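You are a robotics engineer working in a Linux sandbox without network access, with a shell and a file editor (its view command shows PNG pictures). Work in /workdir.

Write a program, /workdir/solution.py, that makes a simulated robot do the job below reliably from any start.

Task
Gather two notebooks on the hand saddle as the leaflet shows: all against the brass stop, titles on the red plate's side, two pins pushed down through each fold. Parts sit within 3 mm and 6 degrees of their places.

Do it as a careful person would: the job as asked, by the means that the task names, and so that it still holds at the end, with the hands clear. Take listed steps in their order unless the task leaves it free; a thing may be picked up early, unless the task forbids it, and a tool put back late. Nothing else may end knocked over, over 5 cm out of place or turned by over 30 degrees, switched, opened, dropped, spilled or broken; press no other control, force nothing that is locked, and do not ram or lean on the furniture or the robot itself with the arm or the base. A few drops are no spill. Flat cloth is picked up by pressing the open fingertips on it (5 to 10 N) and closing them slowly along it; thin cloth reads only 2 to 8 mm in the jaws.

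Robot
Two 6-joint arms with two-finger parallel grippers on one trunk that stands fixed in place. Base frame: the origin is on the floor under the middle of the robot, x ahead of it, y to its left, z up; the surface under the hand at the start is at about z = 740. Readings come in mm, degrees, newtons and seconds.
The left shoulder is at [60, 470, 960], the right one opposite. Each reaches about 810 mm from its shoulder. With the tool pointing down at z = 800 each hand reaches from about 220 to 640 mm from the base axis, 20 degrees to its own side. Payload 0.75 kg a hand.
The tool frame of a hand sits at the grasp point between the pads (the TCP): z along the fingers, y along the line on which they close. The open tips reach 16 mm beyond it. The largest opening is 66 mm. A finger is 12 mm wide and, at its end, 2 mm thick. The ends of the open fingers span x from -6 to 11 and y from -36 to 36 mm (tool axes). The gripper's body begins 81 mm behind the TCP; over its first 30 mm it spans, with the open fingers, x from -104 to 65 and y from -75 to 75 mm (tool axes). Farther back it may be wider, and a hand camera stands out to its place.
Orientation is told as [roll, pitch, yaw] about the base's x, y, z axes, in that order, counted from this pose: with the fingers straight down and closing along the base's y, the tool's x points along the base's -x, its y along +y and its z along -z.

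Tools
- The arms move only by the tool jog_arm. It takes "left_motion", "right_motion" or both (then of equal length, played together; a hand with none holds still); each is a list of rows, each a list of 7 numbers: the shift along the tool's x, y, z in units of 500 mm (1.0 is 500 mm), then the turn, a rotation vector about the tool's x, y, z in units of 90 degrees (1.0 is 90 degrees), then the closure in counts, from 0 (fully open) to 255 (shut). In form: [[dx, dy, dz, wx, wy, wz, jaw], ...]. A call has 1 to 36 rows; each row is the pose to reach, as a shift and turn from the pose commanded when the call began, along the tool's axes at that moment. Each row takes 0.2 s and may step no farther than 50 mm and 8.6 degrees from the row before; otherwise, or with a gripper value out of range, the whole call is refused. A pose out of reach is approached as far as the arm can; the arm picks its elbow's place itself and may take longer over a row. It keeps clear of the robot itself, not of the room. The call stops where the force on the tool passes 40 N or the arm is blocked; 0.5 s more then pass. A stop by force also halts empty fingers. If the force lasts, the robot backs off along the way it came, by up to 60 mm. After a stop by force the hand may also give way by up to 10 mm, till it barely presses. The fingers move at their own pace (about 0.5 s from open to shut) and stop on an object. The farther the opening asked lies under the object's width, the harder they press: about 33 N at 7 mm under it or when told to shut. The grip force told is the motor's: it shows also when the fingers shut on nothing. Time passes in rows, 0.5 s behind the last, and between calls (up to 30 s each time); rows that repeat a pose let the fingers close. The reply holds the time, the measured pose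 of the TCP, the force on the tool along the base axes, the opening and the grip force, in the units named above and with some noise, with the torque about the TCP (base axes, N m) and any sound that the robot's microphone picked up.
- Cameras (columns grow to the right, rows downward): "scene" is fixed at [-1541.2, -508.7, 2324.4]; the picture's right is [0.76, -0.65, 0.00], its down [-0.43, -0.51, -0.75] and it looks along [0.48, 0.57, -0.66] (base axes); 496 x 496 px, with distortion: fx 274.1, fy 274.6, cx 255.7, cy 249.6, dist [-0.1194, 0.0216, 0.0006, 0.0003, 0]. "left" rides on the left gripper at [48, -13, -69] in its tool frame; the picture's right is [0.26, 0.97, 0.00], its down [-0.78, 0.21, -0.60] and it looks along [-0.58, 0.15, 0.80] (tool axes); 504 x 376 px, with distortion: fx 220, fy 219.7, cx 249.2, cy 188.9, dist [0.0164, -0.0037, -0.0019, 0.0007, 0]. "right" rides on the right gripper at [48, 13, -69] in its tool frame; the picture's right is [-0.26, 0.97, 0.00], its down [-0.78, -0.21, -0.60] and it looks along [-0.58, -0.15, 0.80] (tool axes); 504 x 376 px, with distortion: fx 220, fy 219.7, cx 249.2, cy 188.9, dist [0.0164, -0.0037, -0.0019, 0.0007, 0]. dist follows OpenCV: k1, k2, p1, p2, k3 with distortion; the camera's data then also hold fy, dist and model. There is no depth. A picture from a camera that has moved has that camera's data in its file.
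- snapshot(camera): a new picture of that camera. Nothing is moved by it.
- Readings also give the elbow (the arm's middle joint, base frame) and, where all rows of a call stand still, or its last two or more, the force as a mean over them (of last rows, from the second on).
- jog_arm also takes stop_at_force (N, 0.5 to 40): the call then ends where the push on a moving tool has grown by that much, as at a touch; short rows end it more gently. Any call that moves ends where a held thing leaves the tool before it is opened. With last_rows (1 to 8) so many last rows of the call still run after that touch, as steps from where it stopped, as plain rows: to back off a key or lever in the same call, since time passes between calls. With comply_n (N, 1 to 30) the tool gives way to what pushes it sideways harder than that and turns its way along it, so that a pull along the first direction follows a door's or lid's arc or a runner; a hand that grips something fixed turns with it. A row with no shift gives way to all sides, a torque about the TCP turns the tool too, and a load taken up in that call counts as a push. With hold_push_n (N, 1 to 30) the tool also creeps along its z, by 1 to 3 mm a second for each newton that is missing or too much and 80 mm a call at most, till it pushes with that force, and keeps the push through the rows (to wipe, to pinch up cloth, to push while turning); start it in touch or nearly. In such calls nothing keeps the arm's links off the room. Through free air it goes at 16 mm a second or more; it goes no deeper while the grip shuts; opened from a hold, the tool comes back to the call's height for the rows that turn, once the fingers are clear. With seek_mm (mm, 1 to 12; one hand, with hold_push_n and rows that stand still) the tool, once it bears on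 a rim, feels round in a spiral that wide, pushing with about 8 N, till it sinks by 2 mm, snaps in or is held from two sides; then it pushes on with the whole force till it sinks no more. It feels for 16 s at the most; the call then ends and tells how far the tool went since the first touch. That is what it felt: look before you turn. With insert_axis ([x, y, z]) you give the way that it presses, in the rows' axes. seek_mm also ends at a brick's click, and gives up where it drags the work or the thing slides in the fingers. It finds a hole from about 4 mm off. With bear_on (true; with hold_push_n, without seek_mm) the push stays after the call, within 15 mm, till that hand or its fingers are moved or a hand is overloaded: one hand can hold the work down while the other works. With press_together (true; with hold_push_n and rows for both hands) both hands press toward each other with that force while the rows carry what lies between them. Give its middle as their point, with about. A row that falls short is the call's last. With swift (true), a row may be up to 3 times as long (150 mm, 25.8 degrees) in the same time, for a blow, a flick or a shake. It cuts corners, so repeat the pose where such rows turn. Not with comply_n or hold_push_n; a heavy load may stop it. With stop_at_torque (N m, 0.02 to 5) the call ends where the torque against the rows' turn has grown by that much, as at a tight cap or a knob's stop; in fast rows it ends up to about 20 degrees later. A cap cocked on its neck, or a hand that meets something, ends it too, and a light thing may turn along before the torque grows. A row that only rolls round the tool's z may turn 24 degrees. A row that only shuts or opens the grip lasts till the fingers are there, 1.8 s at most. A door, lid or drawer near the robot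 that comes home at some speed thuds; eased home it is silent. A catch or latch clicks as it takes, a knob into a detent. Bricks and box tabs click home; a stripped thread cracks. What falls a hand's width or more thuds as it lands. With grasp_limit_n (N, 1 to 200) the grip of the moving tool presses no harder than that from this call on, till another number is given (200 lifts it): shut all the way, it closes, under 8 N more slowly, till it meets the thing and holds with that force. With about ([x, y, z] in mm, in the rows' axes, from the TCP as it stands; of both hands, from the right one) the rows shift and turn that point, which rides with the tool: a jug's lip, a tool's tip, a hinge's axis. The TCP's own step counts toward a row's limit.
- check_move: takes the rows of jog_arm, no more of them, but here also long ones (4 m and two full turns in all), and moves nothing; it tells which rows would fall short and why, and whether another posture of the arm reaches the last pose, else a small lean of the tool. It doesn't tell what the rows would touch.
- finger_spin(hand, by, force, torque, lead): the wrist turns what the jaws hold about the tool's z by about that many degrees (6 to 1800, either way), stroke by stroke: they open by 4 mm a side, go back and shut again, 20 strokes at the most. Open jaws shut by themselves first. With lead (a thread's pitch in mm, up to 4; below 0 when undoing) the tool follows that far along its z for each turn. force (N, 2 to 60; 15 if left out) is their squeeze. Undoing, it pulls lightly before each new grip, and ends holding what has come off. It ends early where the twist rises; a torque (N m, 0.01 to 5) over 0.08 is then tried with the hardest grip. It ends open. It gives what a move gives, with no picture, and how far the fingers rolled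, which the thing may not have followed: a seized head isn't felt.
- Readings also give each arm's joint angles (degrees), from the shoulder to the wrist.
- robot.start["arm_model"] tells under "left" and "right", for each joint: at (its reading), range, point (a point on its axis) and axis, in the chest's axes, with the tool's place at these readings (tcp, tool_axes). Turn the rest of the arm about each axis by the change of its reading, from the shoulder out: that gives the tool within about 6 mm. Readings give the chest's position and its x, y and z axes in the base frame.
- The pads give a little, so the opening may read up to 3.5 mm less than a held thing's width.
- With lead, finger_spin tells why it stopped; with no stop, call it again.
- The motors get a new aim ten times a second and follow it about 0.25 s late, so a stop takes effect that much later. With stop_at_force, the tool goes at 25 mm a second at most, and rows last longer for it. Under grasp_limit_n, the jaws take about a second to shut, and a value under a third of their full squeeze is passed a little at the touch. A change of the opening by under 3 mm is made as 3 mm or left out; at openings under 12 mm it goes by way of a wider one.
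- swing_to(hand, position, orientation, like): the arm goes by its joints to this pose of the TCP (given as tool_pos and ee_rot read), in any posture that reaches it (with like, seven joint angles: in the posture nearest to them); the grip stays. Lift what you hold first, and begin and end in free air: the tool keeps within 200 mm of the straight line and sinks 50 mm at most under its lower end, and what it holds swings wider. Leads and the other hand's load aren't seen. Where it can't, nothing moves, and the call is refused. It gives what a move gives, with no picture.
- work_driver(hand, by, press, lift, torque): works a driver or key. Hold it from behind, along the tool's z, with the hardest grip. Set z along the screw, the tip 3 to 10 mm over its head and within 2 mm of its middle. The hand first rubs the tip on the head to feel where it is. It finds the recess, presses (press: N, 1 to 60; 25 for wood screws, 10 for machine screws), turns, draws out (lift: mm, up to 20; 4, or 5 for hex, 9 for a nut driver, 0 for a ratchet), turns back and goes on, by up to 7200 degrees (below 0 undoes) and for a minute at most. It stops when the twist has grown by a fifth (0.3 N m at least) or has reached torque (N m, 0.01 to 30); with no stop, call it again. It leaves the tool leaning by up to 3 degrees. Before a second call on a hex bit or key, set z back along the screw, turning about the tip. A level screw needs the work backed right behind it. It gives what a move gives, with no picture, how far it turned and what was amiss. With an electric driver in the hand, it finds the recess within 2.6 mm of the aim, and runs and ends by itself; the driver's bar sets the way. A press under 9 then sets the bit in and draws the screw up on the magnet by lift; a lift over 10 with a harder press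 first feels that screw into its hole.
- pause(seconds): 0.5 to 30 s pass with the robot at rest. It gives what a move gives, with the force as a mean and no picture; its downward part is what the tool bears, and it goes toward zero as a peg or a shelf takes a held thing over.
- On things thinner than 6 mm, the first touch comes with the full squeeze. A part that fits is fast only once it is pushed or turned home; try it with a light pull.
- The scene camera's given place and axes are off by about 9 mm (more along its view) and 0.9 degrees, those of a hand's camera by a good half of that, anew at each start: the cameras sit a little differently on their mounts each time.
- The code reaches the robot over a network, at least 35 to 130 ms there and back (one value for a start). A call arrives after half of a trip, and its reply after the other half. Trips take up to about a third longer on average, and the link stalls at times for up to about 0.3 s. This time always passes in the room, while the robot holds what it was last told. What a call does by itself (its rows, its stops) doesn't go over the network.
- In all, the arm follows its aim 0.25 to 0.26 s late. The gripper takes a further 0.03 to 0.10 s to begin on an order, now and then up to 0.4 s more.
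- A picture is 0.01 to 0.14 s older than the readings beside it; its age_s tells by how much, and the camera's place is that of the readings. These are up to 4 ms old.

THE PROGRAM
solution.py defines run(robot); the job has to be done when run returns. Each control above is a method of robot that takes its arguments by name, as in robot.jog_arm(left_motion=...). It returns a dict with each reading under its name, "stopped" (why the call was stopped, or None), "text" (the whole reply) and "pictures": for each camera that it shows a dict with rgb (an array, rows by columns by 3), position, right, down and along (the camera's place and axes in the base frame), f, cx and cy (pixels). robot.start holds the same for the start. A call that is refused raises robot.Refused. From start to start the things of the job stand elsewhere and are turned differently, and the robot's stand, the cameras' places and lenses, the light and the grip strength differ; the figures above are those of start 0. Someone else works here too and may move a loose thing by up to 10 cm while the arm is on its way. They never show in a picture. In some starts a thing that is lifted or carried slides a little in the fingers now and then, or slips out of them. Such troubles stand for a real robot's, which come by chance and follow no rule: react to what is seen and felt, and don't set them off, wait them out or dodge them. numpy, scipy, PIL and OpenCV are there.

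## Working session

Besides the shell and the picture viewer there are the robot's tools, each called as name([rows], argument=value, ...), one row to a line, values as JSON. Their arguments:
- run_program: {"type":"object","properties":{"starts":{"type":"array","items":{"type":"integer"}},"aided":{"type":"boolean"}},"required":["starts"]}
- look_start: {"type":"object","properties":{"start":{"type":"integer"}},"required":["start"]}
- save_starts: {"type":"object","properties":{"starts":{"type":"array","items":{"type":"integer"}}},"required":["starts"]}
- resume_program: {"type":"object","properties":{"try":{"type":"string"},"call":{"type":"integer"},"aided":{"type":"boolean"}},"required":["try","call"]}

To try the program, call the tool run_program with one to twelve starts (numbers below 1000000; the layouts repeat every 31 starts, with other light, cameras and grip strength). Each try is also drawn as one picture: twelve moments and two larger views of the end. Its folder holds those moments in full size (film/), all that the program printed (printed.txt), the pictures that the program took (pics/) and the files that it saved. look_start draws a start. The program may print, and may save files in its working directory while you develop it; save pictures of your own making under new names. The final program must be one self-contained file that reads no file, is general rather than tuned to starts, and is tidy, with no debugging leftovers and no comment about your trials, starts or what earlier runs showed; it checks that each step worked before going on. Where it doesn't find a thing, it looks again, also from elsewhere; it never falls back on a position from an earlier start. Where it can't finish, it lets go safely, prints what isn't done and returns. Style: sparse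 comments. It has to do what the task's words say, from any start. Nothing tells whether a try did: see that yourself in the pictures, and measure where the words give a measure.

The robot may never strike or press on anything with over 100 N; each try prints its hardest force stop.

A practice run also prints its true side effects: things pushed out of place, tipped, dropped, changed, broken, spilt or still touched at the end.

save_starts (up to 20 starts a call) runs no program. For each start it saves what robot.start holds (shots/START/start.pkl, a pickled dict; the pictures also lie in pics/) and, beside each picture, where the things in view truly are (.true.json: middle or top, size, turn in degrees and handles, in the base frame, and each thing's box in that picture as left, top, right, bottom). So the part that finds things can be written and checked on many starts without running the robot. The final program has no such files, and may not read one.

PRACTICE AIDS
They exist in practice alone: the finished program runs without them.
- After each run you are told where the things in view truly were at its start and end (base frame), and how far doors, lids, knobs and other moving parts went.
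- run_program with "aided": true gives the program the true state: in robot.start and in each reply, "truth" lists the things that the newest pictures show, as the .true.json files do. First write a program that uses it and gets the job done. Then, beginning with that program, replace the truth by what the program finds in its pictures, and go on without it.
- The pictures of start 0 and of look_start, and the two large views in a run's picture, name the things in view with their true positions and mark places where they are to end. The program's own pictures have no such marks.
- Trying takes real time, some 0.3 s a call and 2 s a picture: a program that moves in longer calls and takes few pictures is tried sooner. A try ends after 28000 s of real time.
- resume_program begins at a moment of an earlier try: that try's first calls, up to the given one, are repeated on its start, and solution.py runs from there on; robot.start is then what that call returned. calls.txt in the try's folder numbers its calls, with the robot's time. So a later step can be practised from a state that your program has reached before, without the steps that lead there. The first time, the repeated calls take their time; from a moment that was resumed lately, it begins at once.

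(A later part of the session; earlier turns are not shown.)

```bash
cd /workdir; sed -n 1,330p src/b_vision.py
```

```text
# ---------------------------------------------------------------- pictures

GATED = {"red": 0.1, "white": 0.45, "yellow": 0.45, "blue": 0.45, "teal": 0.55, "purple": 0.45}
Marks = namedtuple("Marks", "owner points tangents share shaft colour")


def ramp(value, low, high):
    return np.clip((value - low) / (high - low), 0, 1)


class View:
    """An undistorted picture of a hand camera with the readings that belong to it."""

    def __init__(self, hand, picture, readings, openings):
        self.hand, self.readings, self.openings = hand, readings, openings
        self.f, self.centre = picture["f"], np.array([picture["cx"], picture["cy"]])
        rgb = np.asarray(picture["rgb"], np.float32)
        self.size = np.array(rgb.shape[1::-1])
        lens = np.array([[self.f, 0, picture["cx"]], [0, picture.get("fy", self.f), picture["cy"]], [0, 0, 1]])
        ideal = lens.copy()
        ideal[1, 1] = self.f
        maps = cv2.initUndistortRectifyMap(lens, np.array(picture.get("dist", np.zeros(5)), float), None, ideal,
                                           rgb.shape[1::-1], cv2.CV_32FC1)
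        self.image = np.clip(cv2.remap(rgb, *maps, cv2.INTER_CUBIC, borderMode=cv2.BORDER_REPLICATE), 0, 255)
        self.clear = np.zeros(rgb.shape[:2], np.uint8)
        self.clear[(maps[0] > 3) & (maps[0] < self.size[0] - 4) & (maps[1] > 3) & (maps[1] < self.size[1] - 4)] = 1
        self.clear[[0, -1]] = self.clear[:, [0, -1]] = 0
        soft = cv2.GaussianBlur(self.image, (0, 0), 1.0) + 8
        self.tone = 100 * np.log(np.dstack([soft[..., 0] / soft[..., 1], soft[..., 2] / soft[..., 1], soft.max(2)]))
        self.camera, self.wood, self.maps = None, None, {}

    def project(self, points, camera=None):
        camera = self.camera if camera is None else camera
        p = (points - camera[:3, 3]) @ camera[:3, :3]
        depth = p[..., 2:]
        return np.where(depth > 5, self.f * p[..., :2] / np.maximum(depth, 5) + self.centre, -1e4)

    def at(self, image, pixels):
        p = np.clip(pixels + 0.5, 0, self.size - 1).astype(int)
        return image[p[..., 1], p[..., 0]]

    def blank(self, pieces, margin):
        """Marks as hidden what convex pieces, given in the camera's frame, cover."""
        mask = np.zeros_like(self.clear)
        for p in (piece for piece in pieces if piece[:, 2].max() > 20):
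            pixels = self.f * p[:, :2] / np.maximum(p[:, 2:], 4) + self.centre
            cv2.fillConvexPoly(mask, cv2.convexHull(np.round(pixels).astype(np.int32)), 1)
        self.clear[cv2.dilate(mask, cv2.getStructuringElement(cv2.MORPH_ELLIPSE, (margin, margin))) > 0] = 0

    def mask_fingers(self, mount):
        self.blank([apply(inv(mount), piece) for piece in finger_hulls(self.openings[self.hand])], 9)

    def colour(self, name):
        """How well each pixel suits a colour (0 to 1), judged against the board's wood."""
        if name not in self.maps:
            self.maps[name] = self.rate(name).astype(np.float32)
        return self.maps[name]

    def rate(self, name):
        if isinstance(name, tuple):
            return np.max([self.colour(one) for one in name], 0)
        if name == "edge":
            soft = cv2.GaussianBlur(self.image, (0, 0), 1.0)
            slope = np.sqrt(sum(cv2.Sobel(soft, cv2.CV_32F, *d) ** 2 for d in ((1, 0), (0, 1))).sum(2)) / 8
            return cv2.GaussianBlur(ramp(slope, 3, 14), (0, 0), 1.0)
        if name == "line":
            soft = cv2.GaussianBlur(self.image, (0, 0), 0.8)
            return ramp(np.linalg.norm(soft - cv2.medianBlur(self.image.astype(np.uint8), 13), axis=2), 6, 36)
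        red, blue, light = np.moveaxis(self.tone - self.wood, -1, 0)
        return {
            "white": lambda: ramp(blue, 7, 13) * ramp(-blue, -33, -27) * ramp(red, -22, -16) * ramp(-red, -4, 0)
            * ramp(light, -55, -35),
            "yellow": lambda: ramp(-blue, 12, 22) * ramp(red, -16, -9) * ramp(light, -70, -45),
            "blue": lambda: ramp(blue, 21, 29) * ramp(-red, 14, 21) * ramp(red, -55, -43) * ramp(light, -70, -45),
            "teal": lambda: ramp(blue, 6, 13) * ramp(-red, 8, 26) * (1 - self.colour("blue") * ramp(light, -35, -20)),
            "purple": lambda: ramp(red, 3, 16) * ramp(blue, 2, 12) * (1 - self.colour("red")),
            "red": lambda: ramp(red, 30, 55) * ramp(red - blue, 25, 45),
            "label": lambda: ramp(blue, 5, 11) * ramp(red, -24, -17) * ramp(-red, -7, -1),
            "plate": lambda: ramp(red, 6, 14) * ramp(blue, -2, 5),
            "brass": lambda: ramp(-blue, 8, 22) * ramp(red, -2, 5),
            "steel": lambda: ramp(-light, 8, 20) * ramp(light, -85, -65) * ramp(red, -22, -15) * ramp(-red, -14, -7)
            * ramp(blue, -16, -8) * ramp(-blue, -28, -20),
        }[name]()

    def profile(self, image, pixels, normals, offsets, width=3.0):
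        along = np.c_[normals[:, 1], -normals[:, 0]]
        rows = pixels[:, None] + offsets[None, :, None] * normals[:, None]
        strips = [(rows + k * along[:, None]).astype(np.float32) for k in np.linspace(-width, width, 5)]
        return np.mean([cv2.remap(image, s[..., 0], s[..., 1], cv2.INTER_CUBIC, borderMode=cv2.BORDER_REPLICATE)
                        for s in strips], 0)

    def contrast(self, pixels, normals, reach, marks=None):
        """Edge strength along each normal, and how well the colours on both sides suit the mark."""
        offsets = np.arange(-np.ceil(reach) - 6, np.ceil(reach) + 6.1, 0.5)
        slope = 2 * gaussian_filter1d(self.profile(self.image, pixels, normals, offsets), 1.2, 1, 1, mode="nearest")
        g = np.linalg.norm(slope, axis=2)
        gate = np.ones_like(g)
        if marks is None:
            return offsets, g, gate
        for k in np.flatnonzero(marks.shaft):
            half = int(np.clip(round(2 * SHAFT_RADIUS * self.f / np.linalg.norm(marks.points[k] - self.camera[:3, 3])), 3, 8))
            g[k] = 1.5 * np.sqrt(np.maximum(-(np.roll(slope[k], half, 0) * np.roll(slope[k], -half, 0)).sum(1), 0))
        for colour, floor in GATED.items():
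            rows = (marks.colour == colour) & ~marks.shaft
            if rows.any():
                shown = self.profile(self.colour(colour), pixels[rows], normals[rows], offsets)
                gate[rows] = floor + (1 - floor) * ramp(np.abs(np.roll(shown, 5, 1) - np.roll(shown, -5, 1)), 0.1, 0.6)
        return offsets, g, gate

    def find_edges(self, pixels, normals, reach, marks=None):
        """Offset (px) along each normal to the likeliest edge, and a weight for it."""
        reach = np.broadcast_to(reach, len(pixels))[:, None]
        offsets, g, gate = self.contrast(pixels, normals, reach.max(), marks)
        mid, near = g[:, 1:-1], offsets[1:-1]
        peaks = (mid > g[:, :-2]) & (mid >= g[:, 2:]) & (mid > 3) & (np.abs(near) <= reach + 0.5)
        merit = peaks * np.minimum(mid, 25) * gate[:, 1:-1] * np.exp(-0.5 * (near / (0.6 * reach)) ** 2)
        i, k = merit.argmax(1) + 1, np.arange(len(pixels))
        a, b, c = g[k, i - 1], g[k, i], g[k, i + 1]
        found = merit.max(1) > 0
        offset = offsets[i] + 0.25 * (a - c) / np.minimum(a - 2 * b + c, -1e-6)
        return np.where(found, offset, 0), found * np.minimum(b / 12, 1) * gate[k, i]

    def normals(self, points, tangents, camera=None):
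        step = unit(self.project(points + 0.3 * tangents, camera) - self.project(points, camera))
        return np.c_[-step[:, 1], step[:, 0]]


def fit_mount(views, given):
    """The camera's pose in the tool's frame, from the outline of the open fingers."""
    view = View.__new__(View)
    view.__dict__.update(views[0].__dict__, image=np.max([v.image for v in views], 0))
    points, tangents, inner = finger_outline(OPEN)
    normals = view.normals(points, tangents, given)
    normals *= np.sign(((view.project(points, given) - view.project(inner, given)) * normals).sum(1))[:, None]
    light = cv2.GaussianBlur(np.clip(view.image.max(2), 50, 110), (0, 0), 1.5)

    def score(tries):
        pixels = view.project(points - tries[:, None], given)
        return (view.at(light, pixels + 3 * normals) - view.at(light, pixels - 3 * normals)).mean(1)

    def mount(x):
        return pose(twist(x)[:3, :3] @ given[:3, :3], given[:3, 3] + x[3:])

    x = np.r_[0, 0, 0, climb(score, np.zeros(3), np.full(3, 9.0), 8, 3000)[0]]
    prior = np.array([6, 6, 6, 1e-3, 1e-3, 1e-3])
    for reach in (5, 3, 2, 2):
        pixels = view.project(points, mount(x))
        offset, weight = view.find_edges(pixels, normals, reach)
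        jac = np.array([((view.project(points, mount(x + d * 0.01)) - pixels) * normals).sum(1) * 100
                        for d in np.eye(6)]).T
        step = np.zeros(6)
        for _ in range(5):
            w = 4 * weight / (1 + ((offset - jac @ step) / (0.2 * reach)) ** 2)
            step = np.linalg.solve(jac.T @ (jac * w[:, None]) + np.diag(prior), jac.T @ (w * offset) - prior * x)
        x += step
    return mount(x)


# ---------------------------------------------------------------- the scene

class Thing:
    def __init__(self, kind, colour, local, parent, index):
        self.kind, self.colour, self.local, self.parent, self.index = kind, colour, local, parent, index
        self.shape = SHAPES[kind]
        self.tracked, self.facing, self.score, self.origin = kind != "pin", 0.0, 0.0, local
        self.support, self.samples, self.shaft_seen = 0.0, 0, 0
        self.block, self.stray = None, False

    def __repr__(self):
        return f"{self.colour} {self.kind}"


class Scene:
    """Kalman filter over the errors of both arms and the poses of all things."""

    # joint zeros, sag under load, the shoulder's place, the tool's place, and a rest that changes with the posture
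    ARM_SPREAD = np.r_[1.5, 1, 1, 2.5, 1.5, 2.5, 0.15, 0.3, 0.4, 0.3, 0.3, 0.3, 3, 3, 3, 0.3, 0.3, 0.3, 0.8, 0.8, 0.8,
                       0.15, 0.15, 0.15, 0.7, 0.7, 0.7]

    def __init__(self, stock):
        n = len(self.ARM_SPREAD)
        self.index = {hand: np.arange(n) + k * n for k, hand in enumerate(HANDS)}
        self.things = [Thing(kind, colour, shift(x=-3000), None, 2 * n + 6 * k + np.arange(6))
                       for k, (kind, colour) in enumerate(stock)]
        self.readings, self.openings, self.seen_at, self.mounts, self.wood = {}, {}, {}, {}, {}
        self.reset()

    def reset(self):
        self.errors = {hand: np.zeros(len(self.ARM_SPREAD)) for hand in HANDS}
        self.cov = np.diag(np.r_[self.ARM_SPREAD, self.ARM_SPREAD, np.zeros(6 * len(self.things))] ** 2)

    def put(self, thing, local, spread, parent=None):
        thing.local, thing.parent = local, parent
        self.cov[thing.index] = self.cov[:, thing.index] = 0
        self.loosen(thing, spread)

    def turn_round(self, thing):
        flip = np.array([-1, -1, 1, -1, -1, 1])
        thing.local, thing.facing = thing.local @ turn(2, 180), -thing.facing
        self.cov[thing.index] *= flip[:, None]
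        self.cov[:, thing.index] *= flip

    def loosen(self, thing, spread):
        """Adds doubt about a thing's turn and shift; a held thing turns about the fingertips."""
        lever = np.eye(6)
        if thing.parent in HANDS:
            lever[3:, :3] = np.radians(np.cross(apply(inv(thing.local), TIP), np.eye(3))).T
        self.cov[np.ix_(thing.index, thing.index)] += (lever * np.square(spread)) @ lever.T

    def tool(self, hand, q=None, errors=None):
        q = self.readings[hand] if q is None else q
        e = self.errors[hand] if errors is None else errors
        true = q + e[:6]
        true[[1, 2, 4]] += e[6:9] * gravity_load(hand, q)[[1, 2, 4]]
        base = shift(*shoulder(hand))
        return base @ twist(e[9:15]) @ inv(base) @ forward(hand, true) @ twist(e[15:21] + e[21:27])

    def tool_jacobian(self, hand):
        back, e = inv(self.tool(hand)), self.errors[hand]
        return np.array([untwist(back @ self.tool(hand, errors=e + d * 0.01)) * 100 for d in np.eye(len(e))]).T

    def joints_for(self, hand, goal):
        """The readings at which the tool truly has this pose."""
        aim = goal
        for _ in range(4):
            aim = aim @ inv(self.tool(hand, joints(hand, aim))) @ goal
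        return joints(hand, aim)

    def frame(self, of):
        if of is None:
            return np.eye(4)
        return self.tool(of) if of in HANDS else self.frame(of.parent) @ of.local

    def aim(self, view):
        self.readings.update(view.readings)
        view.camera = self.tool(view.hand) @ self.mounts[view.hand]

    def nudge(self, x):
        for hand in HANDS:
            self.errors[hand] = self.errors[hand] + x[self.index[hand]]
        for thing in self.things:
            thing.local = thing.local @ twist(x[thing.index])

    def triangles(self, without=()):
        return np.concatenate([apply(self.frame(t), t.shape.triangles) for t in self.things if t not in without])

    def mask_hand(self, view, hand):
        """Blanks what the other hand covers in a view."""
        self.aim(view)
        tool = self.tool(hand)
        view.blank([apply(inv(view.camera) @ tool, piece) for piece in finger_hulls(self.openings[hand]) + BODY_BOXES], 5)

    def masked(self, view, things):
        """A copy of a view in which these things are blanked."""
        view = copy.copy(view)
        view.clear = view.clear.copy()
        view.blank([apply(inv(view.camera) @ self.frame(t), t.shape.edges.reshape(-1, 3)) for t in things], 5)
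        return view

    def solids(self, without=()):
        """Poses and convex hulls of all that the hands must keep clear of."""
        things = [t for t in self.things if t not in without]
        return ([(self.frame(t), h) for t in things for h in t.shape.hulls]
                + [(t.block, PIN_BLOCK) for t in self.things if t.block is not None]
                + [(self.frame(self.things[0]), h) for h in AROUND_BOARD] + [(np.eye(4), h) for h in ROBOT + [TABLE]])

    def visible(self, view, points, without=()):
        ok = view.at(view.clear, view.project(points)) > 0
        ok[ok] = ~hidden(view.camera[:3, 3], points[ok], self.triangles(without))
        return ok

    def outline(self, view, things):
        """Evenly spaced visible marks on the things' edges and along the pins' shafts."""
        parts = [np.zeros((0, 9))]
        for number, thing in enumerate(things):
            shape, frame, pin = thing.shape, self.frame(thing), thing.kind == "pin"
            sight = apply(inv(frame), view.camera[:3, 3]) - shape.edges.mean(1)
            a, b = (sight * shape.face_a).sum(1) > 0, (sight * shape.face_b).sum(1) > 0
            edges = [(edge, False) for edge in shape.edges[(a != b) | (a & b & shape.crease)]]
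            if pin:
                standing_in_block = thing.parent is None and frame[2, 2] > 0.9
                edges.append(([(0, 0, -PIN_HEAD - 1), (0, 0, -34 if standing_in_block else 3 - PIN_LENGTH)], True))
            for edge, shaft in edges:
                start, end = apply(frame, edge)
                length = np.linalg.norm(end - start)
                if length < (1 if pin else 5):
                    continue
                line = np.linspace(start, end, int(length / 4) + 3)
                pixels = view.project(line)
                inside = ((pixels > -20) & (pixels < view.size + 20)).all(1)
                if inside.sum() < 2:
                    continue
                run = np.r_[0, np.cumsum(np.linalg.norm(np.diff(pixels[inside], axis=0), axis=1))]
                count = max(int((run[-1] - 4) / (4 if pin else 7)), int(pin))
                if count < 1:
                    continue
                spots = 2 + (np.arange(count) + 0.5) * (run[-1] - 4) / count
                points = np.array([np.interp(spots, run, c) for c in line[inside].T]).T
                parts.append(np.c_[points, np.tile(np.r_[(end - start) / length, number, 1 / (1 + count / 12), shaft], (count, 1))])
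        rows = np.concatenate(parts)
        rows = rows[self.visible(view, rows[:, :3])]
        owner = rows[:, 6].astype(int)
        return Marks(owner, rows[:, :3], rows[:, 3:6], rows[:, 7], rows[:, 8] > 0, np.array([t.colour for t in things])[owner])

    def jacobian(self, view, things, owner, points, normals, arms):
        """Change of each point's picture along its normal with every unknown."""
        p = apply(inv(view.camera), points)
        slope = np.c_[normals, -(normals * p[:, :2]).sum(1) / p[:, 2]] * view.f / p[:, 2:] @ view.camera[:3, :3].T
        jac = np.zeros((len(points), len(self.cov)))

        def add(of, rows, sign):
            m = self.frame(of)
            block = sign * np.c_[np.radians(np.cross(points[rows] - m[:3, 3], slope[rows])) @ m[:3, :3],
                                 slope[rows] @ m[:3, :3]]
            if of in HANDS:
                jac[np.ix_(rows, self.index[of])] += block @ arms[of]
            else:
                jac[np.ix_(rows, of.index)] += block

        add(view.hand, np.arange(len(points)), -1)
        for number, of in enumerate(things):
            while of is not None:
                add(of, np.flatnonzero(owner == number), 1)
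                of = None if of in HANDS else of.parent
        return jac, p[:, 2]

    def coarse_step(self, view, pixels, normals, jac, marks):
        """Draws from the present uncertainty till the model lies on strong edges."""
        values, vectors = np.linalg.eigh(self.cov)
```

```bash
cd /workdir; sed -n 330,624p src/b_vision.py
```

```text
        values, vectors = np.linalg.eigh(self.cov)
        root = vectors * np.sqrt(np.maximum(values, 0))
        u, s, vt = np.linalg.svd(jac @ root, full_matrices=False)
        k = int(np.clip((s > 0.4 * np.sqrt(len(pixels))).sum(), 1, 14))
        offsets, g, gate = view.contrast(pixels, normals, 30, marks)
        g = gaussian_filter1d(np.minimum(g, 12) * gate, 2.2, 1) * marks.share[:, None]
        rows = np.arange(len(pixels))

        def score(tries):
            columns = np.round(2 * (tries @ (u[:, :k] * s[:k]).T - offsets[0])).astype(int)
            return g[rows, np.clip(columns, 0, len(offsets) - 1)].sum(1) - 4 * (tries ** 2).sum(1)

        return root @ vt[:k].T @ climb(score, np.zeros(k), np.ones(k), 10, 1500)[0]

    def observe(self, view, without=()):
        """Corrects the unknowns by the things at rest in a picture."""
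        self.mask_hand(view, HANDS[view.hand == "left"])
        self.judge_light(view)
        for hand in HANDS:
            self.forget_posture(hand)
        self.fit(view, [t for t in self.things if t.tracked and t.parent not in HANDS and t not in without])

    def track(self, view, thing, spread, scales=(1, 3)):
        """Fits one thing that may have shifted by about spread, or by a multiple of it."""
        before, results = self.state(), []
        for scale in scales:
            self.restore(before)
            self.loosen(thing, scale * np.array(spread))
            self.fit(view, [thing])
            results.append((thing.support - 0.04 * scale, self.state()))
            if thing.support > 0.85:
                break
        self.restore(max(results, key=lambda result: result[0])[1])
        self.aim(view)

    def state(self):
        return dict(self.errors), self.cov.copy(), [dict(vars(thing)) for thing in self.things]

    def restore(self, state):
        self.errors, self.cov = dict(state[0]), state[1].copy()
        for thing, values in zip(self.things, state[2]):
            vars(thing).update(values)

    def fit(self, view, things):
        arms = {hand: self.tool_jacobian(hand) for hand in HANDS}
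        x, cov = np.zeros(len(self.cov)), self.cov
        for thing in things:
            thing.support, thing.samples = 0.0, 0
        for limit in (None, 7, 4, 2.5, 2):
            self.aim(view)
            marks = self.outline(view, things)
            if len(marks.points) < 6:
                break
            pixels, normals = view.project(marks.points), view.normals(marks.points, marks.tangents)
            jac, depth = self.jacobian(view, things, marks.owner, marks.points, normals, arms)
            doubt = np.sqrt(((jac @ self.cov) * jac).sum(1))
            if limit is None:
                if np.percentile(doubt, 90) > 1.8:
                    x = self.coarse_step(view, pixels, normals, jac, marks)
                    self.nudge(x)
                continue
            reach = np.clip(3 * doubt, 2, limit)
            offset, weight = view.find_edges(pixels, normals, reach, marks)
            noise = 0.3 ** 2 + (0.2 * view.f / depth) ** 2
            wanted, new = offset + jac @ x, x
            for k in range(6):
                miss = wanted - jac @ new
                w = weight * marks.share / noise / (1 + miss ** 2 / np.maximum(noise * 1.5, (reach / (2 + k)) ** 2)) ** 2
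                gain = np.eye(len(x)) + self.cov @ (jac.T @ (jac * w[:, None]))
                new = np.linalg.solve(gain, self.cov @ (jac.T @ (w * wanted)))
            cov = np.linalg.solve(gain, self.cov)
            self.nudge(new - x)
            x = new
            good = (weight > 0.2) & (np.abs(wanted - jac @ x) < 0.4 + 1.2 * np.sqrt(noise))
            for number, thing in enumerate(things):
                own = marks.owner == number
                thing.samples, thing.support = own.sum(), good[own].sum() / max(own.sum(), 1)
                thing.shaft_seen = good[own & marks.shaft].sum()
        self.cov = (cov + cov.T) / 2
        self.aim(view)

    def forget_posture(self, hand):
        q, rest = self.readings[hand], self.index[hand][21:]
        keep = 0.97 * np.exp(-np.abs(q - self.seen_at.get(hand, q)).max() / 25)
        self.seen_at[hand] = q
        self.errors[hand] = self.errors[hand] * np.r_[np.ones(21), np.full(6, keep)]
        self.cov[rest] *= keep
        self.cov[:, rest] *= keep
        self.cov[rest, rest] += (1 - keep ** 2) * self.ARM_SPREAD[21:] ** 2

    def judge_light(self, view):
        points = apply(self.frame(self.things[0]), grid(np.arange(-405, 406, 15), np.arange(-145, 146, 15), [0]))
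        tones = view.at(view.tone, view.project(points[self.visible(view, points)]))
        tones = tones[wooden(tones)]
        if len(tones) > 40:
            self.wood[view.hand] = np.r_[np.median(tones[:, :2], 0), np.percentile(tones[:, 2], 60)]
        view.wood, view.maps = self.wood.get(view.hand, np.array([10.0, -21, 528])), {}

    def colour_share(self, view, thing, points, colour):
        """Mean suitability of the visible ones among a thing's points, and their share."""
        points = apply(self.frame(thing), points)
        seen = points[self.visible(view, points)]
        return (view.at(view.colour(colour), view.project(seen)).mean() if len(seen) else 0.0), len(seen) / len(points)

    def judge_facing(self, view, thing):
        """Adds to the evidence that the title or the red plate lies on the thing's -y side."""
        if thing.kind == "saddle":
            points, normal, colour = grid(np.arange(-138, -55, 4), (-44, -48, -52), [12.7]), (0, 0, 1), "plate"
        else:
            points, normal, colour = leaf_points(np.arange(35, 57, 3), np.arange(18, 54, 5)), (0, -0.94, 0.34), "label"
            points = points[points[:, 1] < 0] - (0, 0.5, 0)
        for sign, side in ((1, np.eye(4)), (-1, turn(2, 180))):
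            sight = apply(inv(self.frame(thing) @ side), view.camera[:3, 3]) - points.mean(0)
            clarity = min(max(unit(sight) @ normal - 0.15, 0) * 600 / np.linalg.norm(sight), 1)
            shown, share = self.colour_share(view, thing, apply(side, points), colour)
            thing.facing += sign * clarity * share * np.clip((shown - 0.3) / 0.3, -0.7, 1)


# ---------------------------------------------------------------- finding things

def leaf_points(xs, depths):
    """Points on both outer faces of a fold, by their depth under the ridge."""
    g = grid(xs, (-1, 1), depths)
    return np.c_[g[:, 0], g[:, 1] * (1.1 + g[:, 2] * SLOPE), FOLD_HEIGHT - g[:, 2]]


def template(kind, colour):
    """Groups of points with the colour that they should show and their weight."""
    if kind == "saddle":
        g = grid((-145, -100, -55, 55, 100, 145), (-1, 1), (15, 60, 100))
        stop = grid([0], (-1, 1), (8, 35, 60, 85, 110))
        rim = np.r_[grid(np.linspace(-150, 150, 9), [0], [RIDGE_Z]), grid(np.linspace(-150, 150, 7), (-55, 55), [5]),
                    grid((-165, 165), (-35, 0, 35), [5])]
        return [(np.c_[g[:, 0], g[:, 1] * g[:, 2] * SLOPE, RIDGE_Z - g[:, 2]], "steel", 0.6),
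                (np.c_[stop[:, 0], stop[:, 1] * (2 + stop[:, 2] * SLOPE), 144 - stop[:, 2]], "brass", 0.8),
                (rim, "edge", 0.6)]
    if kind == "pin":
        head = np.array([(0, 0, -2), (0, 0, -8), (0, 0, -14), (4, 0, -8), (-4, 0, -8), (0, 4, -8), (0, -4, -8)], float)
        return [(head, "red", 1.6), (np.c_[ring(24, 6), np.full(6, -8)], "red", -0.6)]
    rim = np.r_[leaf_points((-70, 70), (15, 43, 70)), leaf_points((-50, -17, 17, 50), [FOLD_HEIGHT]),
                grid((-50, -17, 17, 50), [0], [FOLD_HEIGHT])]
    beyond = np.r_[leaf_points((-84, 84), (10, 45, 80)), grid((-50, 0, 50), [0], [FOLD_HEIGHT + 22])]
    return [(leaf_points((-64, -32, 0, 32, 64), (7, 43, 79)), colour, 1.3), (rim, "edge", 0.7), (beyond, colour, -0.5)]


def rests(tries, z):
    """Rotations and positions for rows of x, y, yaw and, if given, roll, pitch and rise."""
    full = np.pad(tries, ((0, 0), (0, 6 - tries.shape[1])))
    return Rotation.from_euler("ZYX", full[:, [2, 4, 3]], degrees=True).as_matrix(), np.c_[full[:, :2], z + full[:, 5]]


def match(views, groups, rots, places):
    total = 0
    for points, colour, weight in groups:
        world = (points @ rots.transpose(0, 2, 1) + places[:, None]).astype(np.float32)
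        seen, shown = 0, 0
        for view in views:
            pixels = view.project(world, view.camera.astype(np.float32))
            clear = view.at(view.clear, pixels)
            seen, shown = seen + clear.sum(1), shown + (clear * view.at(view.colour(colour), pixels)).sum(1)
        total = total + weight * shown / (seen + 0.25 * len(points))
    return total


def refine(views, groups, first, z, spread, tilts):
    """Score and pose of the best match near a first guess of x, y and yaw."""
    def score(tries):
        return match(views, groups, *rests(tries, z))

    best, top = climb(score, first, (spread, spread, 6), 5, 200)
    if tilts:
        tilted, higher = climb(score, np.r_[best, 0, 0, -2], (5, 5, 3, 7, 4, 3), 9, 300)
        best, top = (tilted, higher) if higher > top + 0.06 else (best, top)
    rots, places = rests(best[None], z)
    return top, pose(rots[0], places[0])


def search(views, kind, colour, centre, count, z=BOARD_Z):
    """Likely poses of a thing round the board's centre, each with its score (about 1.5 when right)."""
    groups = template(kind, colour)
    step, apart = (5, 25) if kind == "pin" else (12, 55)
    spots = grid(*[np.arange(c - e, c + e + 1, step) for c, e in zip(centre, (290, 560))])
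    probe = {"pin": groups[:1], "saddle": groups[1:2]}.get(kind, [(grid([0], [0], (25, 50, 75)), colour, 1)])
    merit = match(views, probe, *rests(np.c_[spots, np.zeros(len(spots))], z))
    spots = spots[np.argsort(-merit)[:220 * count]]
    yaws = [0] if kind == "pin" else np.arange(0, 180, 12)
    tries = np.c_[np.repeat(spots, len(yaws), 0), np.tile(yaws, len(spots))]
    merit, found = match(views, groups, *rests(tries, z)), []
    for _ in range(count + 2):
        first = tries[merit.argmax()]
        merit[np.linalg.norm(tries[:, :2] - first[:2], axis=1) < apart] = -9
        found.append(refine(views, groups, first, z, 0.6 * step, kind in FOLDS))
    return found


def stray_heads(views, centre, count):
    """Scores and poses of pin heads at any height."""
    groups, found = template("pin", "red"), []
    for z in np.arange(TABLE_Z + 14, BOARD_Z + 215, 14):
        for top, m in distinct(search(views, "pin", "red", centre, count, z), 18):
            if top > 0.5:
                place, top = climb(lambda tries: match(views, groups, np.eye(3)[None], tries), m[:3, 3], np.full(3, 5.0), 5, 150)
                found.append((top, shift(*place)))
    return found


def pin_poses(views, head):
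    """The likeliest poses of a pin whose head is at about this place."""
    shaft = grid([0], [0], np.linspace(3 - PIN_LENGTH, -PIN_HEAD - 4, 10))
    groups = [(points + (0, 0, PIN_HEAD / 2), colour, weight) for points, colour, weight in (
        (np.concatenate([np.c_[ring(5, 6), np.full(6, z)] for z in (-1.5, 1.5 - PIN_HEAD)]), "red", 1.5),
        (np.concatenate([np.c_[ring(11, 6), np.full(6, z)] for z in (3, -3 - PIN_HEAD)]), "red", -1),
        (shaft, "line", 1.5))]

    def frames(tries):
        return Rotation.from_euler("ZY", tries[:, 3:], degrees=True).as_matrix(), tries[:, :3]

    def score(tries):
        return match(views, groups, *frames(tries))

    ways = grid(np.arange(0, 360, 4), np.arange(3, 92, 4))
    head = climb(lambda tries: score(np.c_[tries, np.zeros((len(tries), 2))]), head, np.full(3, 4.0), 6, 300)[0]
    tries = np.c_[np.tile(head, (len(ways), 1)), ways]
    merit, axes, poses = score(tries), frames(tries)[0][:, :, 2], []
    for _ in range(4):
        first = merit.argmax()
        merit[axes @ axes[first] > 0.9] = -9
        best, top = climb(score, tries[first], (1.5, 1.5, 1.5, 3, 3), 7, 300)
        poses.append((top, pose(frames(best[None])[0][0], best[:3]) @ shift(z=PIN_HEAD / 2)))
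    return sorted(poses, key=lambda item: -item[0])


def distinct(found, apart):
    kept = []
    for top, m in sorted(found, key=lambda item: -item[0]):
        if all(np.linalg.norm(m[:2, 3] - other[:2, 3]) > apart for _, other in kept):
            kept.append((top, m))
    return kept


def wooden(tones):
    return (tones[..., 0] > -4) & (tones[..., 0] < 26) & (tones[..., 1] > -40) & (tones[..., 1] < -6) & (tones[..., 2] > 450)


def board_border(view, hue):
    """Rays through the pixels where bright wood of this hue meets the green table."""
    red, blue, light = np.moveaxis(view.tone, -1, 0)
    wood = wooden(view.tone) & (np.abs(red - hue[0]) < 7) & (blue - hue[1] < 6.5) & (blue - hue[1] > -12)
    table = (red < -9) & (red > -36) & (blue > -32) & (blue < -4) & (light > 370)
    wood, table = (cv2.dilate(light * cv2.erode((m & (view.clear > 0)).astype(np.uint8), np.ones((5, 5))), np.ones((9, 9)))
                   for m in (wood, table))
    pixels = np.argwhere((table > 0) & (wood > table + 15) & (view.clear > 0))[::12, ::-1]
    return unit(np.c_[pixels - view.centre, np.full(len(pixels), view.f)])


def find_board(scene, views):
    """The board's pose; also sets a first guess of the joint zeros."""
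    hues = {}
    for hand in HANDS:
        tones = np.concatenate([view.tone[wooden(view.tone) & (view.clear > 0)] for view in views if view.hand == hand])
        expect(len(tones) > 1000, "the board is not in sight")
        hues[hand] = np.median(tones[tones[:, 2] > np.median(tones[:, 2])], 0)
    borders = [board_border(view, hues[view.hand]) for view in views]
    outward = np.array([(1, 0, 0), (0, 1, 0), (-1, 0, 0), (0, -1, 0)], float)
    half = np.array([420.0, 160, 420, 160])

    def misses(x):
        for k, hand in enumerate(HANDS):
            scene.errors[hand][:6] = x[3 + 6 * k:9 + 6 * k]
        back, parts = inv(standing(*x[:3])), []
        for view, rays in zip(views, borders):
            scene.aim(view)
            camera = back @ view.camera
            eye, rays = camera[:3, 3], rays @ camera[:3, :3].T
            ground = eye + rays * (eye[2] / np.maximum(-rays[:, 2:], 0.1))
            side = (ground @ outward.T - half).argmax(1)
            edge = outward * half[:, None] - np.outer(outward @ eye > half, (0, 0, BOARD_Z - TABLE_Z))
            planes = unit(np.cross(edge - eye, np.cross(outward, (0, 0, 1))))
            parts.append(view.f * (rays * planes[side]).sum(1))
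        return np.concatenate(parts)

    def cost(x, scale):
        m = misses(x) / scale
        return np.r_[m / np.sqrt(1 + m ** 2), 1.5 * x[3:] / np.tile(scene.ARM_SPREAD[:6], 2)]

    best = None
    for place in ((470, 20), (540, 90), (430, -50)):
        x = np.r_[place, -90, np.zeros(12)]
        for scale in (40, 15, 6, 3):
            fit = least_squares(cost, x, args=(scale,), x_scale=np.r_[8, 8, np.ones(13)], max_nfev=12)
            x = fit.x
        best = fit if best is None or fit.cost < best.cost else best
        if np.mean(np.abs(misses(best.x)) < 4) > 0.8:
            break
    return standing(*best.x[:3])
```

```bash
cd /workdir; cat src/d_plan.py
```

```text
# ---------------------------------------------------------------- choosing grasps

PINCH_DEPTH, FOLD_OPENING, LEAF_OPENING = 3.0, 36.0, 12.0
HOVER, WORST = 108.0, 36.0
BOARD_PLACES = np.array([standing(*row, 0) for row in grid(np.arange(-330, 331, 30), np.arange(-120, 121, 10), np.arange(0, 180, 22.5))
                         if (np.abs(apply(standing(*row), FOLD_RIM)[:, :2]) < (412, 152)).all()])
Grasps = namedtuple("Grasps", "takes holds costs opening risk")
Plan = namedtuple("Plan", "cost hand grasps grasp goal tool")
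NO_PLAN = Plan(np.inf, None, None, None, None, None)


def strain(hand, tools, margin=0):
    """How awkward each tool pose is; infinite where the arm cannot take it."""
    q, reach = joints(hand, tools), stretch(hand, tools) + margin
    room = np.minimum(q - JOINT_LOW, JOINT_HIGH - q).min(-1)
    cost = (np.maximum(reach - 575, 0) / 16) ** 2 + (np.maximum(20 - room, 0) / 10) ** 2
    return np.where((reach < REACH) & (room > 6), cost, np.inf)


def ridge_grasps(alongs, acrosses, offsets, scales, carried):
    """Tool poses in a fold's frame, as it is taken and as it is then held, and what speaks against each.

    The fingers lean along the ridge, so that one corner of each meets the spine.
    """
    rows = grid(alongs, acrosses, offsets, (1, -1), (1, -1))
    poses = [[shift(offset, 0, FOLD_HEIGHT - PINCH_DEPTH) @ turn(0, across * share) @ turn(1, along * way)
              @ turn(2, 90 - 90 * side) @ DOWN @ shift(*-TIP + (4.9 * side * way, 0, 0))
              for along, across, offset, way, side in rows] for share in (1, not carried)]
    costs = (((rows[:, :3] - (28, 0, 0)) / scales) ** 2).sum(1) + 2 * carried
    return Grasps(*np.array(poses), costs, FOLD_OPENING, 1.2 * carried)


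def leaf_grasps():
    """Grasps on both faces of one leaf, at an end of the fold; one finger reaches under the leaf."""
    takes, costs, fingers = [], [], finger_points(LEAF_OPENING, 25)
    for end, leaf, side, lean, depth, overlap in grid((1, -1), (1, -1), (1, -1), (25, 32, 40, 50, 60, 70), (40, 50, 60, 70), (5, 9)):
        ridge = shift(z=FOLD_HEIGHT - 1.5)
        take = (ridge @ turn(0, 20 * leaf) @ shift(end * (FOLD_LENGTH / 2 - overlap), 0, -depth) @ turn(1, end * lean)
                @ turn(2, 90 - 90 * side * end) @ DOWN @ shift(*-TIP - (4.9 * side, 0, 0)))
        beyond = Obstacles([(ridge @ turn(0, -20 * leaf), hull(grid((-70, 70), (-0.6, 0.6), (-90, 1.5))))])
        if beyond.distance(apply(take, fingers)) > 2.5:
            takes.append(take)
            costs.append(((lean - 42) / 24) ** 2 + ((depth - 58) / 25) ** 2 + (9 - overlap) / 3 + (1 - side) / 2)
    return Grasps(np.array(takes), np.array(takes), np.array(costs), LEAF_OPENING, 0.3)


LEAVES = leaf_grasps()
PINCHES = ridge_grasps(np.arange(20, 61, 5), np.arange(-12, 13, 4), (-5, 0, 5), (22, 5, 3), True)
DRAGS = ridge_grasps(np.arange(20, 71, 5), np.arange(-20, 21, 4), (-64, -50, -20, 0, 20, 50, 64), (22, 6, 40), False)


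def backed(plan, distance):
    """The plan's grasp, drawn back along the way by which the fingers come."""
    return plan.grasp @ shift(z=-distance) if plan.grasps is LEAVES else raised(plan.grasp, distance)


def clearance(hand, tool, opening, obstacles, others):
    """Least room round the hand: the body to everything, the fingers to all but what they work on."""
    body = np.r_[apply(tool, BODY), arm_points(hand, tool)]
    return min(obstacles.distance(body) - 4, others.distance(apply(tool, finger_points(opening))))


def crowding(room):
    return np.inf if room < 5 else (max(18 - room, 0) / 7) ** 2


def cheapest(plans):
    return min(plans, key=lambda plan: plan.cost, default=NO_PLAN)


def toil(hand, grasps, starts, goals):
    """The cost of carrying a fold between these tool poses."""
    turned = np.abs(joints(hand, goals) - joints(hand, starts)).max(-1)
    return grasps.risk * (np.linalg.norm((goals - starts)[..., :3, 3], axis=-1) + turned) / 110


class Planner:
    """Chooses hand and grasp for carrying one fold. A goal is a pair of a cost and the fold's pose."""

    def __init__(self, scene, fold):
        saddle = scene.things[1]
        self.scene, self.fold, self.stop = scene, fold, scene.frame(saddle)[:3, 3]
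        self.all, self.own = Obstacles(scene.solids([fold])), Obstacles([(np.eye(4), fold.shape.hulls[0])])
        self.beside = Obstacles([solid for solid in scene.solids([fold] + [t for t in scene.things if t.parent is saddle])
                                 if solid[1] is not saddle.shape.hulls[1]])

    def crowding(self, hand, grasps, place, grasp):
        room = clearance(hand, place @ grasp, grasps.opening, self.all, self.all if grasps is LEAVES else self.beside)
        return crowding(room) + crowding(self.own.distance(apply(grasp, BODY)) + 2)

    def strain(self, hand, grasps, place):
        """The cost of each grasp at a place. On the saddle a leaf can be held only at its outer end."""
        cost = strain(hand, place @ grasps.holds)
        if place[2, 3] < BOARD_Z + 20:
            return cost
        stop = apply(inv(place), self.stop)[0]
        cost += grasps.risk * np.minimum(strain(hand, raised(place, BOARD_Z + 50 + HOVER - place[2, 3]) @ grasps.holds), 4)
        if grasps is LEAVES:
            return np.where(grasps.holds[:, 0, 3] * stop > 0, np.inf, cost)
        return cost + 1.2 * (grasps.holds[:, 0, 0] * stop < 0)

    def carry(self, start, goals, grasps, bound):
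        options = []
        for hand in HANDS:
            takes = start @ grasps.takes
            pick = grasps.costs + strain(hand, takes)
            for extra, goal in goals if pick.min() < bound else ():
                costs = pick + extra + self.strain(hand, grasps, goal) + toil(hand, grasps, takes, goal @ grasps.holds)
                options += [(costs[k], hand, k, goal) for k in np.flatnonzero(costs < bound)]
        best, picks = NO_PLAN._replace(cost=bound), {}
        for cost, hand, k, goal in sorted(options, key=lambda option: option[0])[:2500]:
            if cost >= best.cost:
                break
            if (hand, k) not in picks:
                picks[hand, k] = self.crowding(hand, grasps, start, grasps.takes[k])
            if cost + picks[hand, k] < best.cost:
                cost += picks[hand, k] + self.crowding(hand, grasps, goal, grasps.holds[k])
                best = cheapest([best, Plan(cost, hand, grasps, grasps.takes[k], goal, goal @ grasps.holds[k])])
        return best if best.hand else NO_PLAN

    def direct(self, start, goals, bound=WORST):
        """The better of a leaf grasp and a spine grasp, each with its own list of goals."""
        leaf = self.carry(start, goals[0], LEAVES, bound)
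        return cheapest([leaf, self.carry(start, goals[1], PINCHES, min(bound, leaf.cost))])

    def guess(self, places, goals):
        """Rough costs of carrying between each of the places and the goals."""
        guesses = np.full(len(places), np.inf)
        ends = [[self.beside.distance(apply(place, grid([end], (-12, 12), (60, 90)))) for place in places] for end in (-105, 105)]
        tight = (np.maximum(22 - np.array(ends), 0) / 9) ** 2
        for (grasps, options), hand in itertools.product(zip((LEAVES, PINCHES), goals), HANDS):
            table = np.array([extra + grasps.costs + self.strain(hand, grasps, goal) for extra, goal in options])
            for k in np.argsort(table.min(0))[:160]:
                goal = options[table[:, k].argmin()][1]
                cost = table[:, k].min()
                cost += self.crowding(hand, grasps, goal, grasps.holds[k]) if cost < WORST else 0
                if cost < WORST:
                    tools = places @ grasps.holds[k]
                    cost += strain(hand, tools) + toil(hand, grasps, goal @ grasps.holds[k], tools)
                    guesses = np.minimum(guesses, cost + tight[int(grasps.holds[k, 0, 3] > 0)] * (grasps is LEAVES))
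        return guesses

    def relay(self, start, goals, bound=WORST):
        """The way to a free place on the board from which the fold can reach a goal; the cost is that of both ways."""
        board = self.scene.things[0]
        rest = Obstacles([solid for solid in self.scene.solids([self.fold, board]) if solid[1] is not TABLE])
        places = self.scene.frame(board) @ BOARD_PLACES
        rooms = np.array([rest.distance(apply(place, FOLD_RIM)) for place in places])
        places, rooms = np.concatenate([places[rooms > 7], places[rooms > 7] @ turn(2, 180)]), np.tile(rooms[rooms > 7], 2)
        guesses = self.guess(places, [[(0, start)]] * 2) + self.guess(places, goals) + (np.maximum(30 - rooms, 0) / 14) ** 2
        best = NO_PLAN._replace(cost=bound)
        for _ in range(16):
            if guesses.min(initial=np.inf) >= best.cost:
                break
            place = places[guesses.argmin()]
            guesses[(np.linalg.norm((places - place)[:, :3, 3], axis=1) < 25) & (places[:, :3, 0] @ place[:3, 0] > 0.97)] = np.inf
            first = self.direct(start, [[(0, place)]] * 2, best.cost)
            if first.hand:
                best = cheapest([best, first._replace(cost=first.cost + self.direct(place, goals, best.cost - first.cost).cost)])
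        return best if best.hand else NO_PLAN


PIN_OPENING = 30.0
PIN_GRIP_DEPTH = 12.0


def pin_grasp(azimuth, lean):
    """Tool pose in a pin's frame; the wrist leans toward the azimuth, the camera below it."""
    return shift(z=-PIN_GRIP_DEPTH) @ turn(2, azimuth + 180) @ DOWN @ turn(1, -lean) @ shift(*-TIP)


PIN_LEANS, AZIMUTHS = np.arange(10, 86, 5), np.arange(0, 360, 10)
PIN_GRASPS = np.array([[pin_grasp(azimuth, lean) for azimuth in AZIMUTHS] for lean in PIN_LEANS])


def best_pin_grasp(scene, hand, pin, place, row, rise, margin):
    """Cost and tool pose for holding a pin at this place, and up to rise above it, with one of the leans."""
    tools, rest = place @ PIN_GRASPS[row], Obstacles(scene.solids([pin]))
    beside = Obstacles(scene.solids([pin] + [t for t in scene.things if t.kind in FOLDS and t.parent]))
    costs = np.maximum(strain(hand, tools, margin), strain(hand, raised(tools, rise), margin))
    costs = costs + stretch(hand, tools) / 60 - min(stretch(hand, tools)) / 60
    best = (np.inf, None)
    for k in np.argsort(costs):
        if costs[k] >= best[0]:
            break
        room = clearance(hand, raised(tools[k], 3 * (place[2, 2] < 0.5)), PIN_OPENING, rest, beside) + 3
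        best = min(best, (costs[k] + crowding(room), tools[k]), key=lambda option: option[0])
    return best


def pin_frame(scene, pin):
    """A pin's pose; one that stands in its block counts as upright."""
    return scene.frame(pin) if pin.stray else shift(*scene.frame(pin)[:3, 3])


def plan_pin(scene, pins, seat):
    """The cheapest cost, hand, pin, lean and tool poses for taking it and for pushing it into the seat."""
    best = (np.inf, None, None, None, None, None)
    for hand in HANDS:
        for row, lean in enumerate(PIN_LEANS):
            cost, push = best_pin_grasp(scene, hand, None, seat, row, 50, 12)
            cost += ((lean - 20) / 20) ** 2
            for pin in pins if cost < best[0] else ():
                more, take = best_pin_grasp(scene, hand, pin, pin_frame(scene, pin), row, 25, 0)
                if cost + more < best[0]:
                    best = (cost + more, hand, pin, row, take, push)
    return best


def viewpoint(scene, hand, target, wish, distance, solids=()):
    """A free tool pose whose camera sees the target, from about the direction that wish rates lowest."""
    rows = grid(np.arange(0, 360, 15), (12, 24, 38, 52, 66, 80, 89), (0.85, 1, 1.25, 1.6, 2), np.arange(0, 360, 30))
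    aim = Rotation.from_euler("ZYZ", np.c_[rows[:, 0], 270 - rows[:, 1], rows[:, 3]], degrees=True).as_matrix()
    toward = -aim[:, :, 2]
    cameras = np.tile(np.eye(4), (len(rows), 1, 1))
    cameras[:, :3, :3], cameras[:, :3, 3] = aim @ turn(0, -10)[:3, :3], target + toward * rows[:, 2:3] * distance
    tools = cameras @ inv(scene.mounts[hand])
    costs = wish(toward) + strain(hand, tools) + (np.log(rows[:, 2]) / 0.3) ** 2
    costs += np.linalg.norm(joints(hand, tools) - scene.readings[hand], axis=1) / 120 + 1.5 * (tools[:, 2, 2] > -0.35)
    obstacles = Obstacles(scene.solids() + list(solids))
    screens, points = Obstacles(list(solids)) if solids else None, np.r_[BODY, finger_points(OPEN)]
    for k in np.argsort(costs)[:min(np.isfinite(costs).sum(), 1500)]:
        if obstacles.distance(np.r_[apply(tools[k], points), arm_points(hand, tools[k])]) < 32:
            continue
        if screens and screens.distance(np.linspace(cameras[k, :3, 3], target, 15)[:-2]) < 6:
            continue
        return tools[k]
    return None
```

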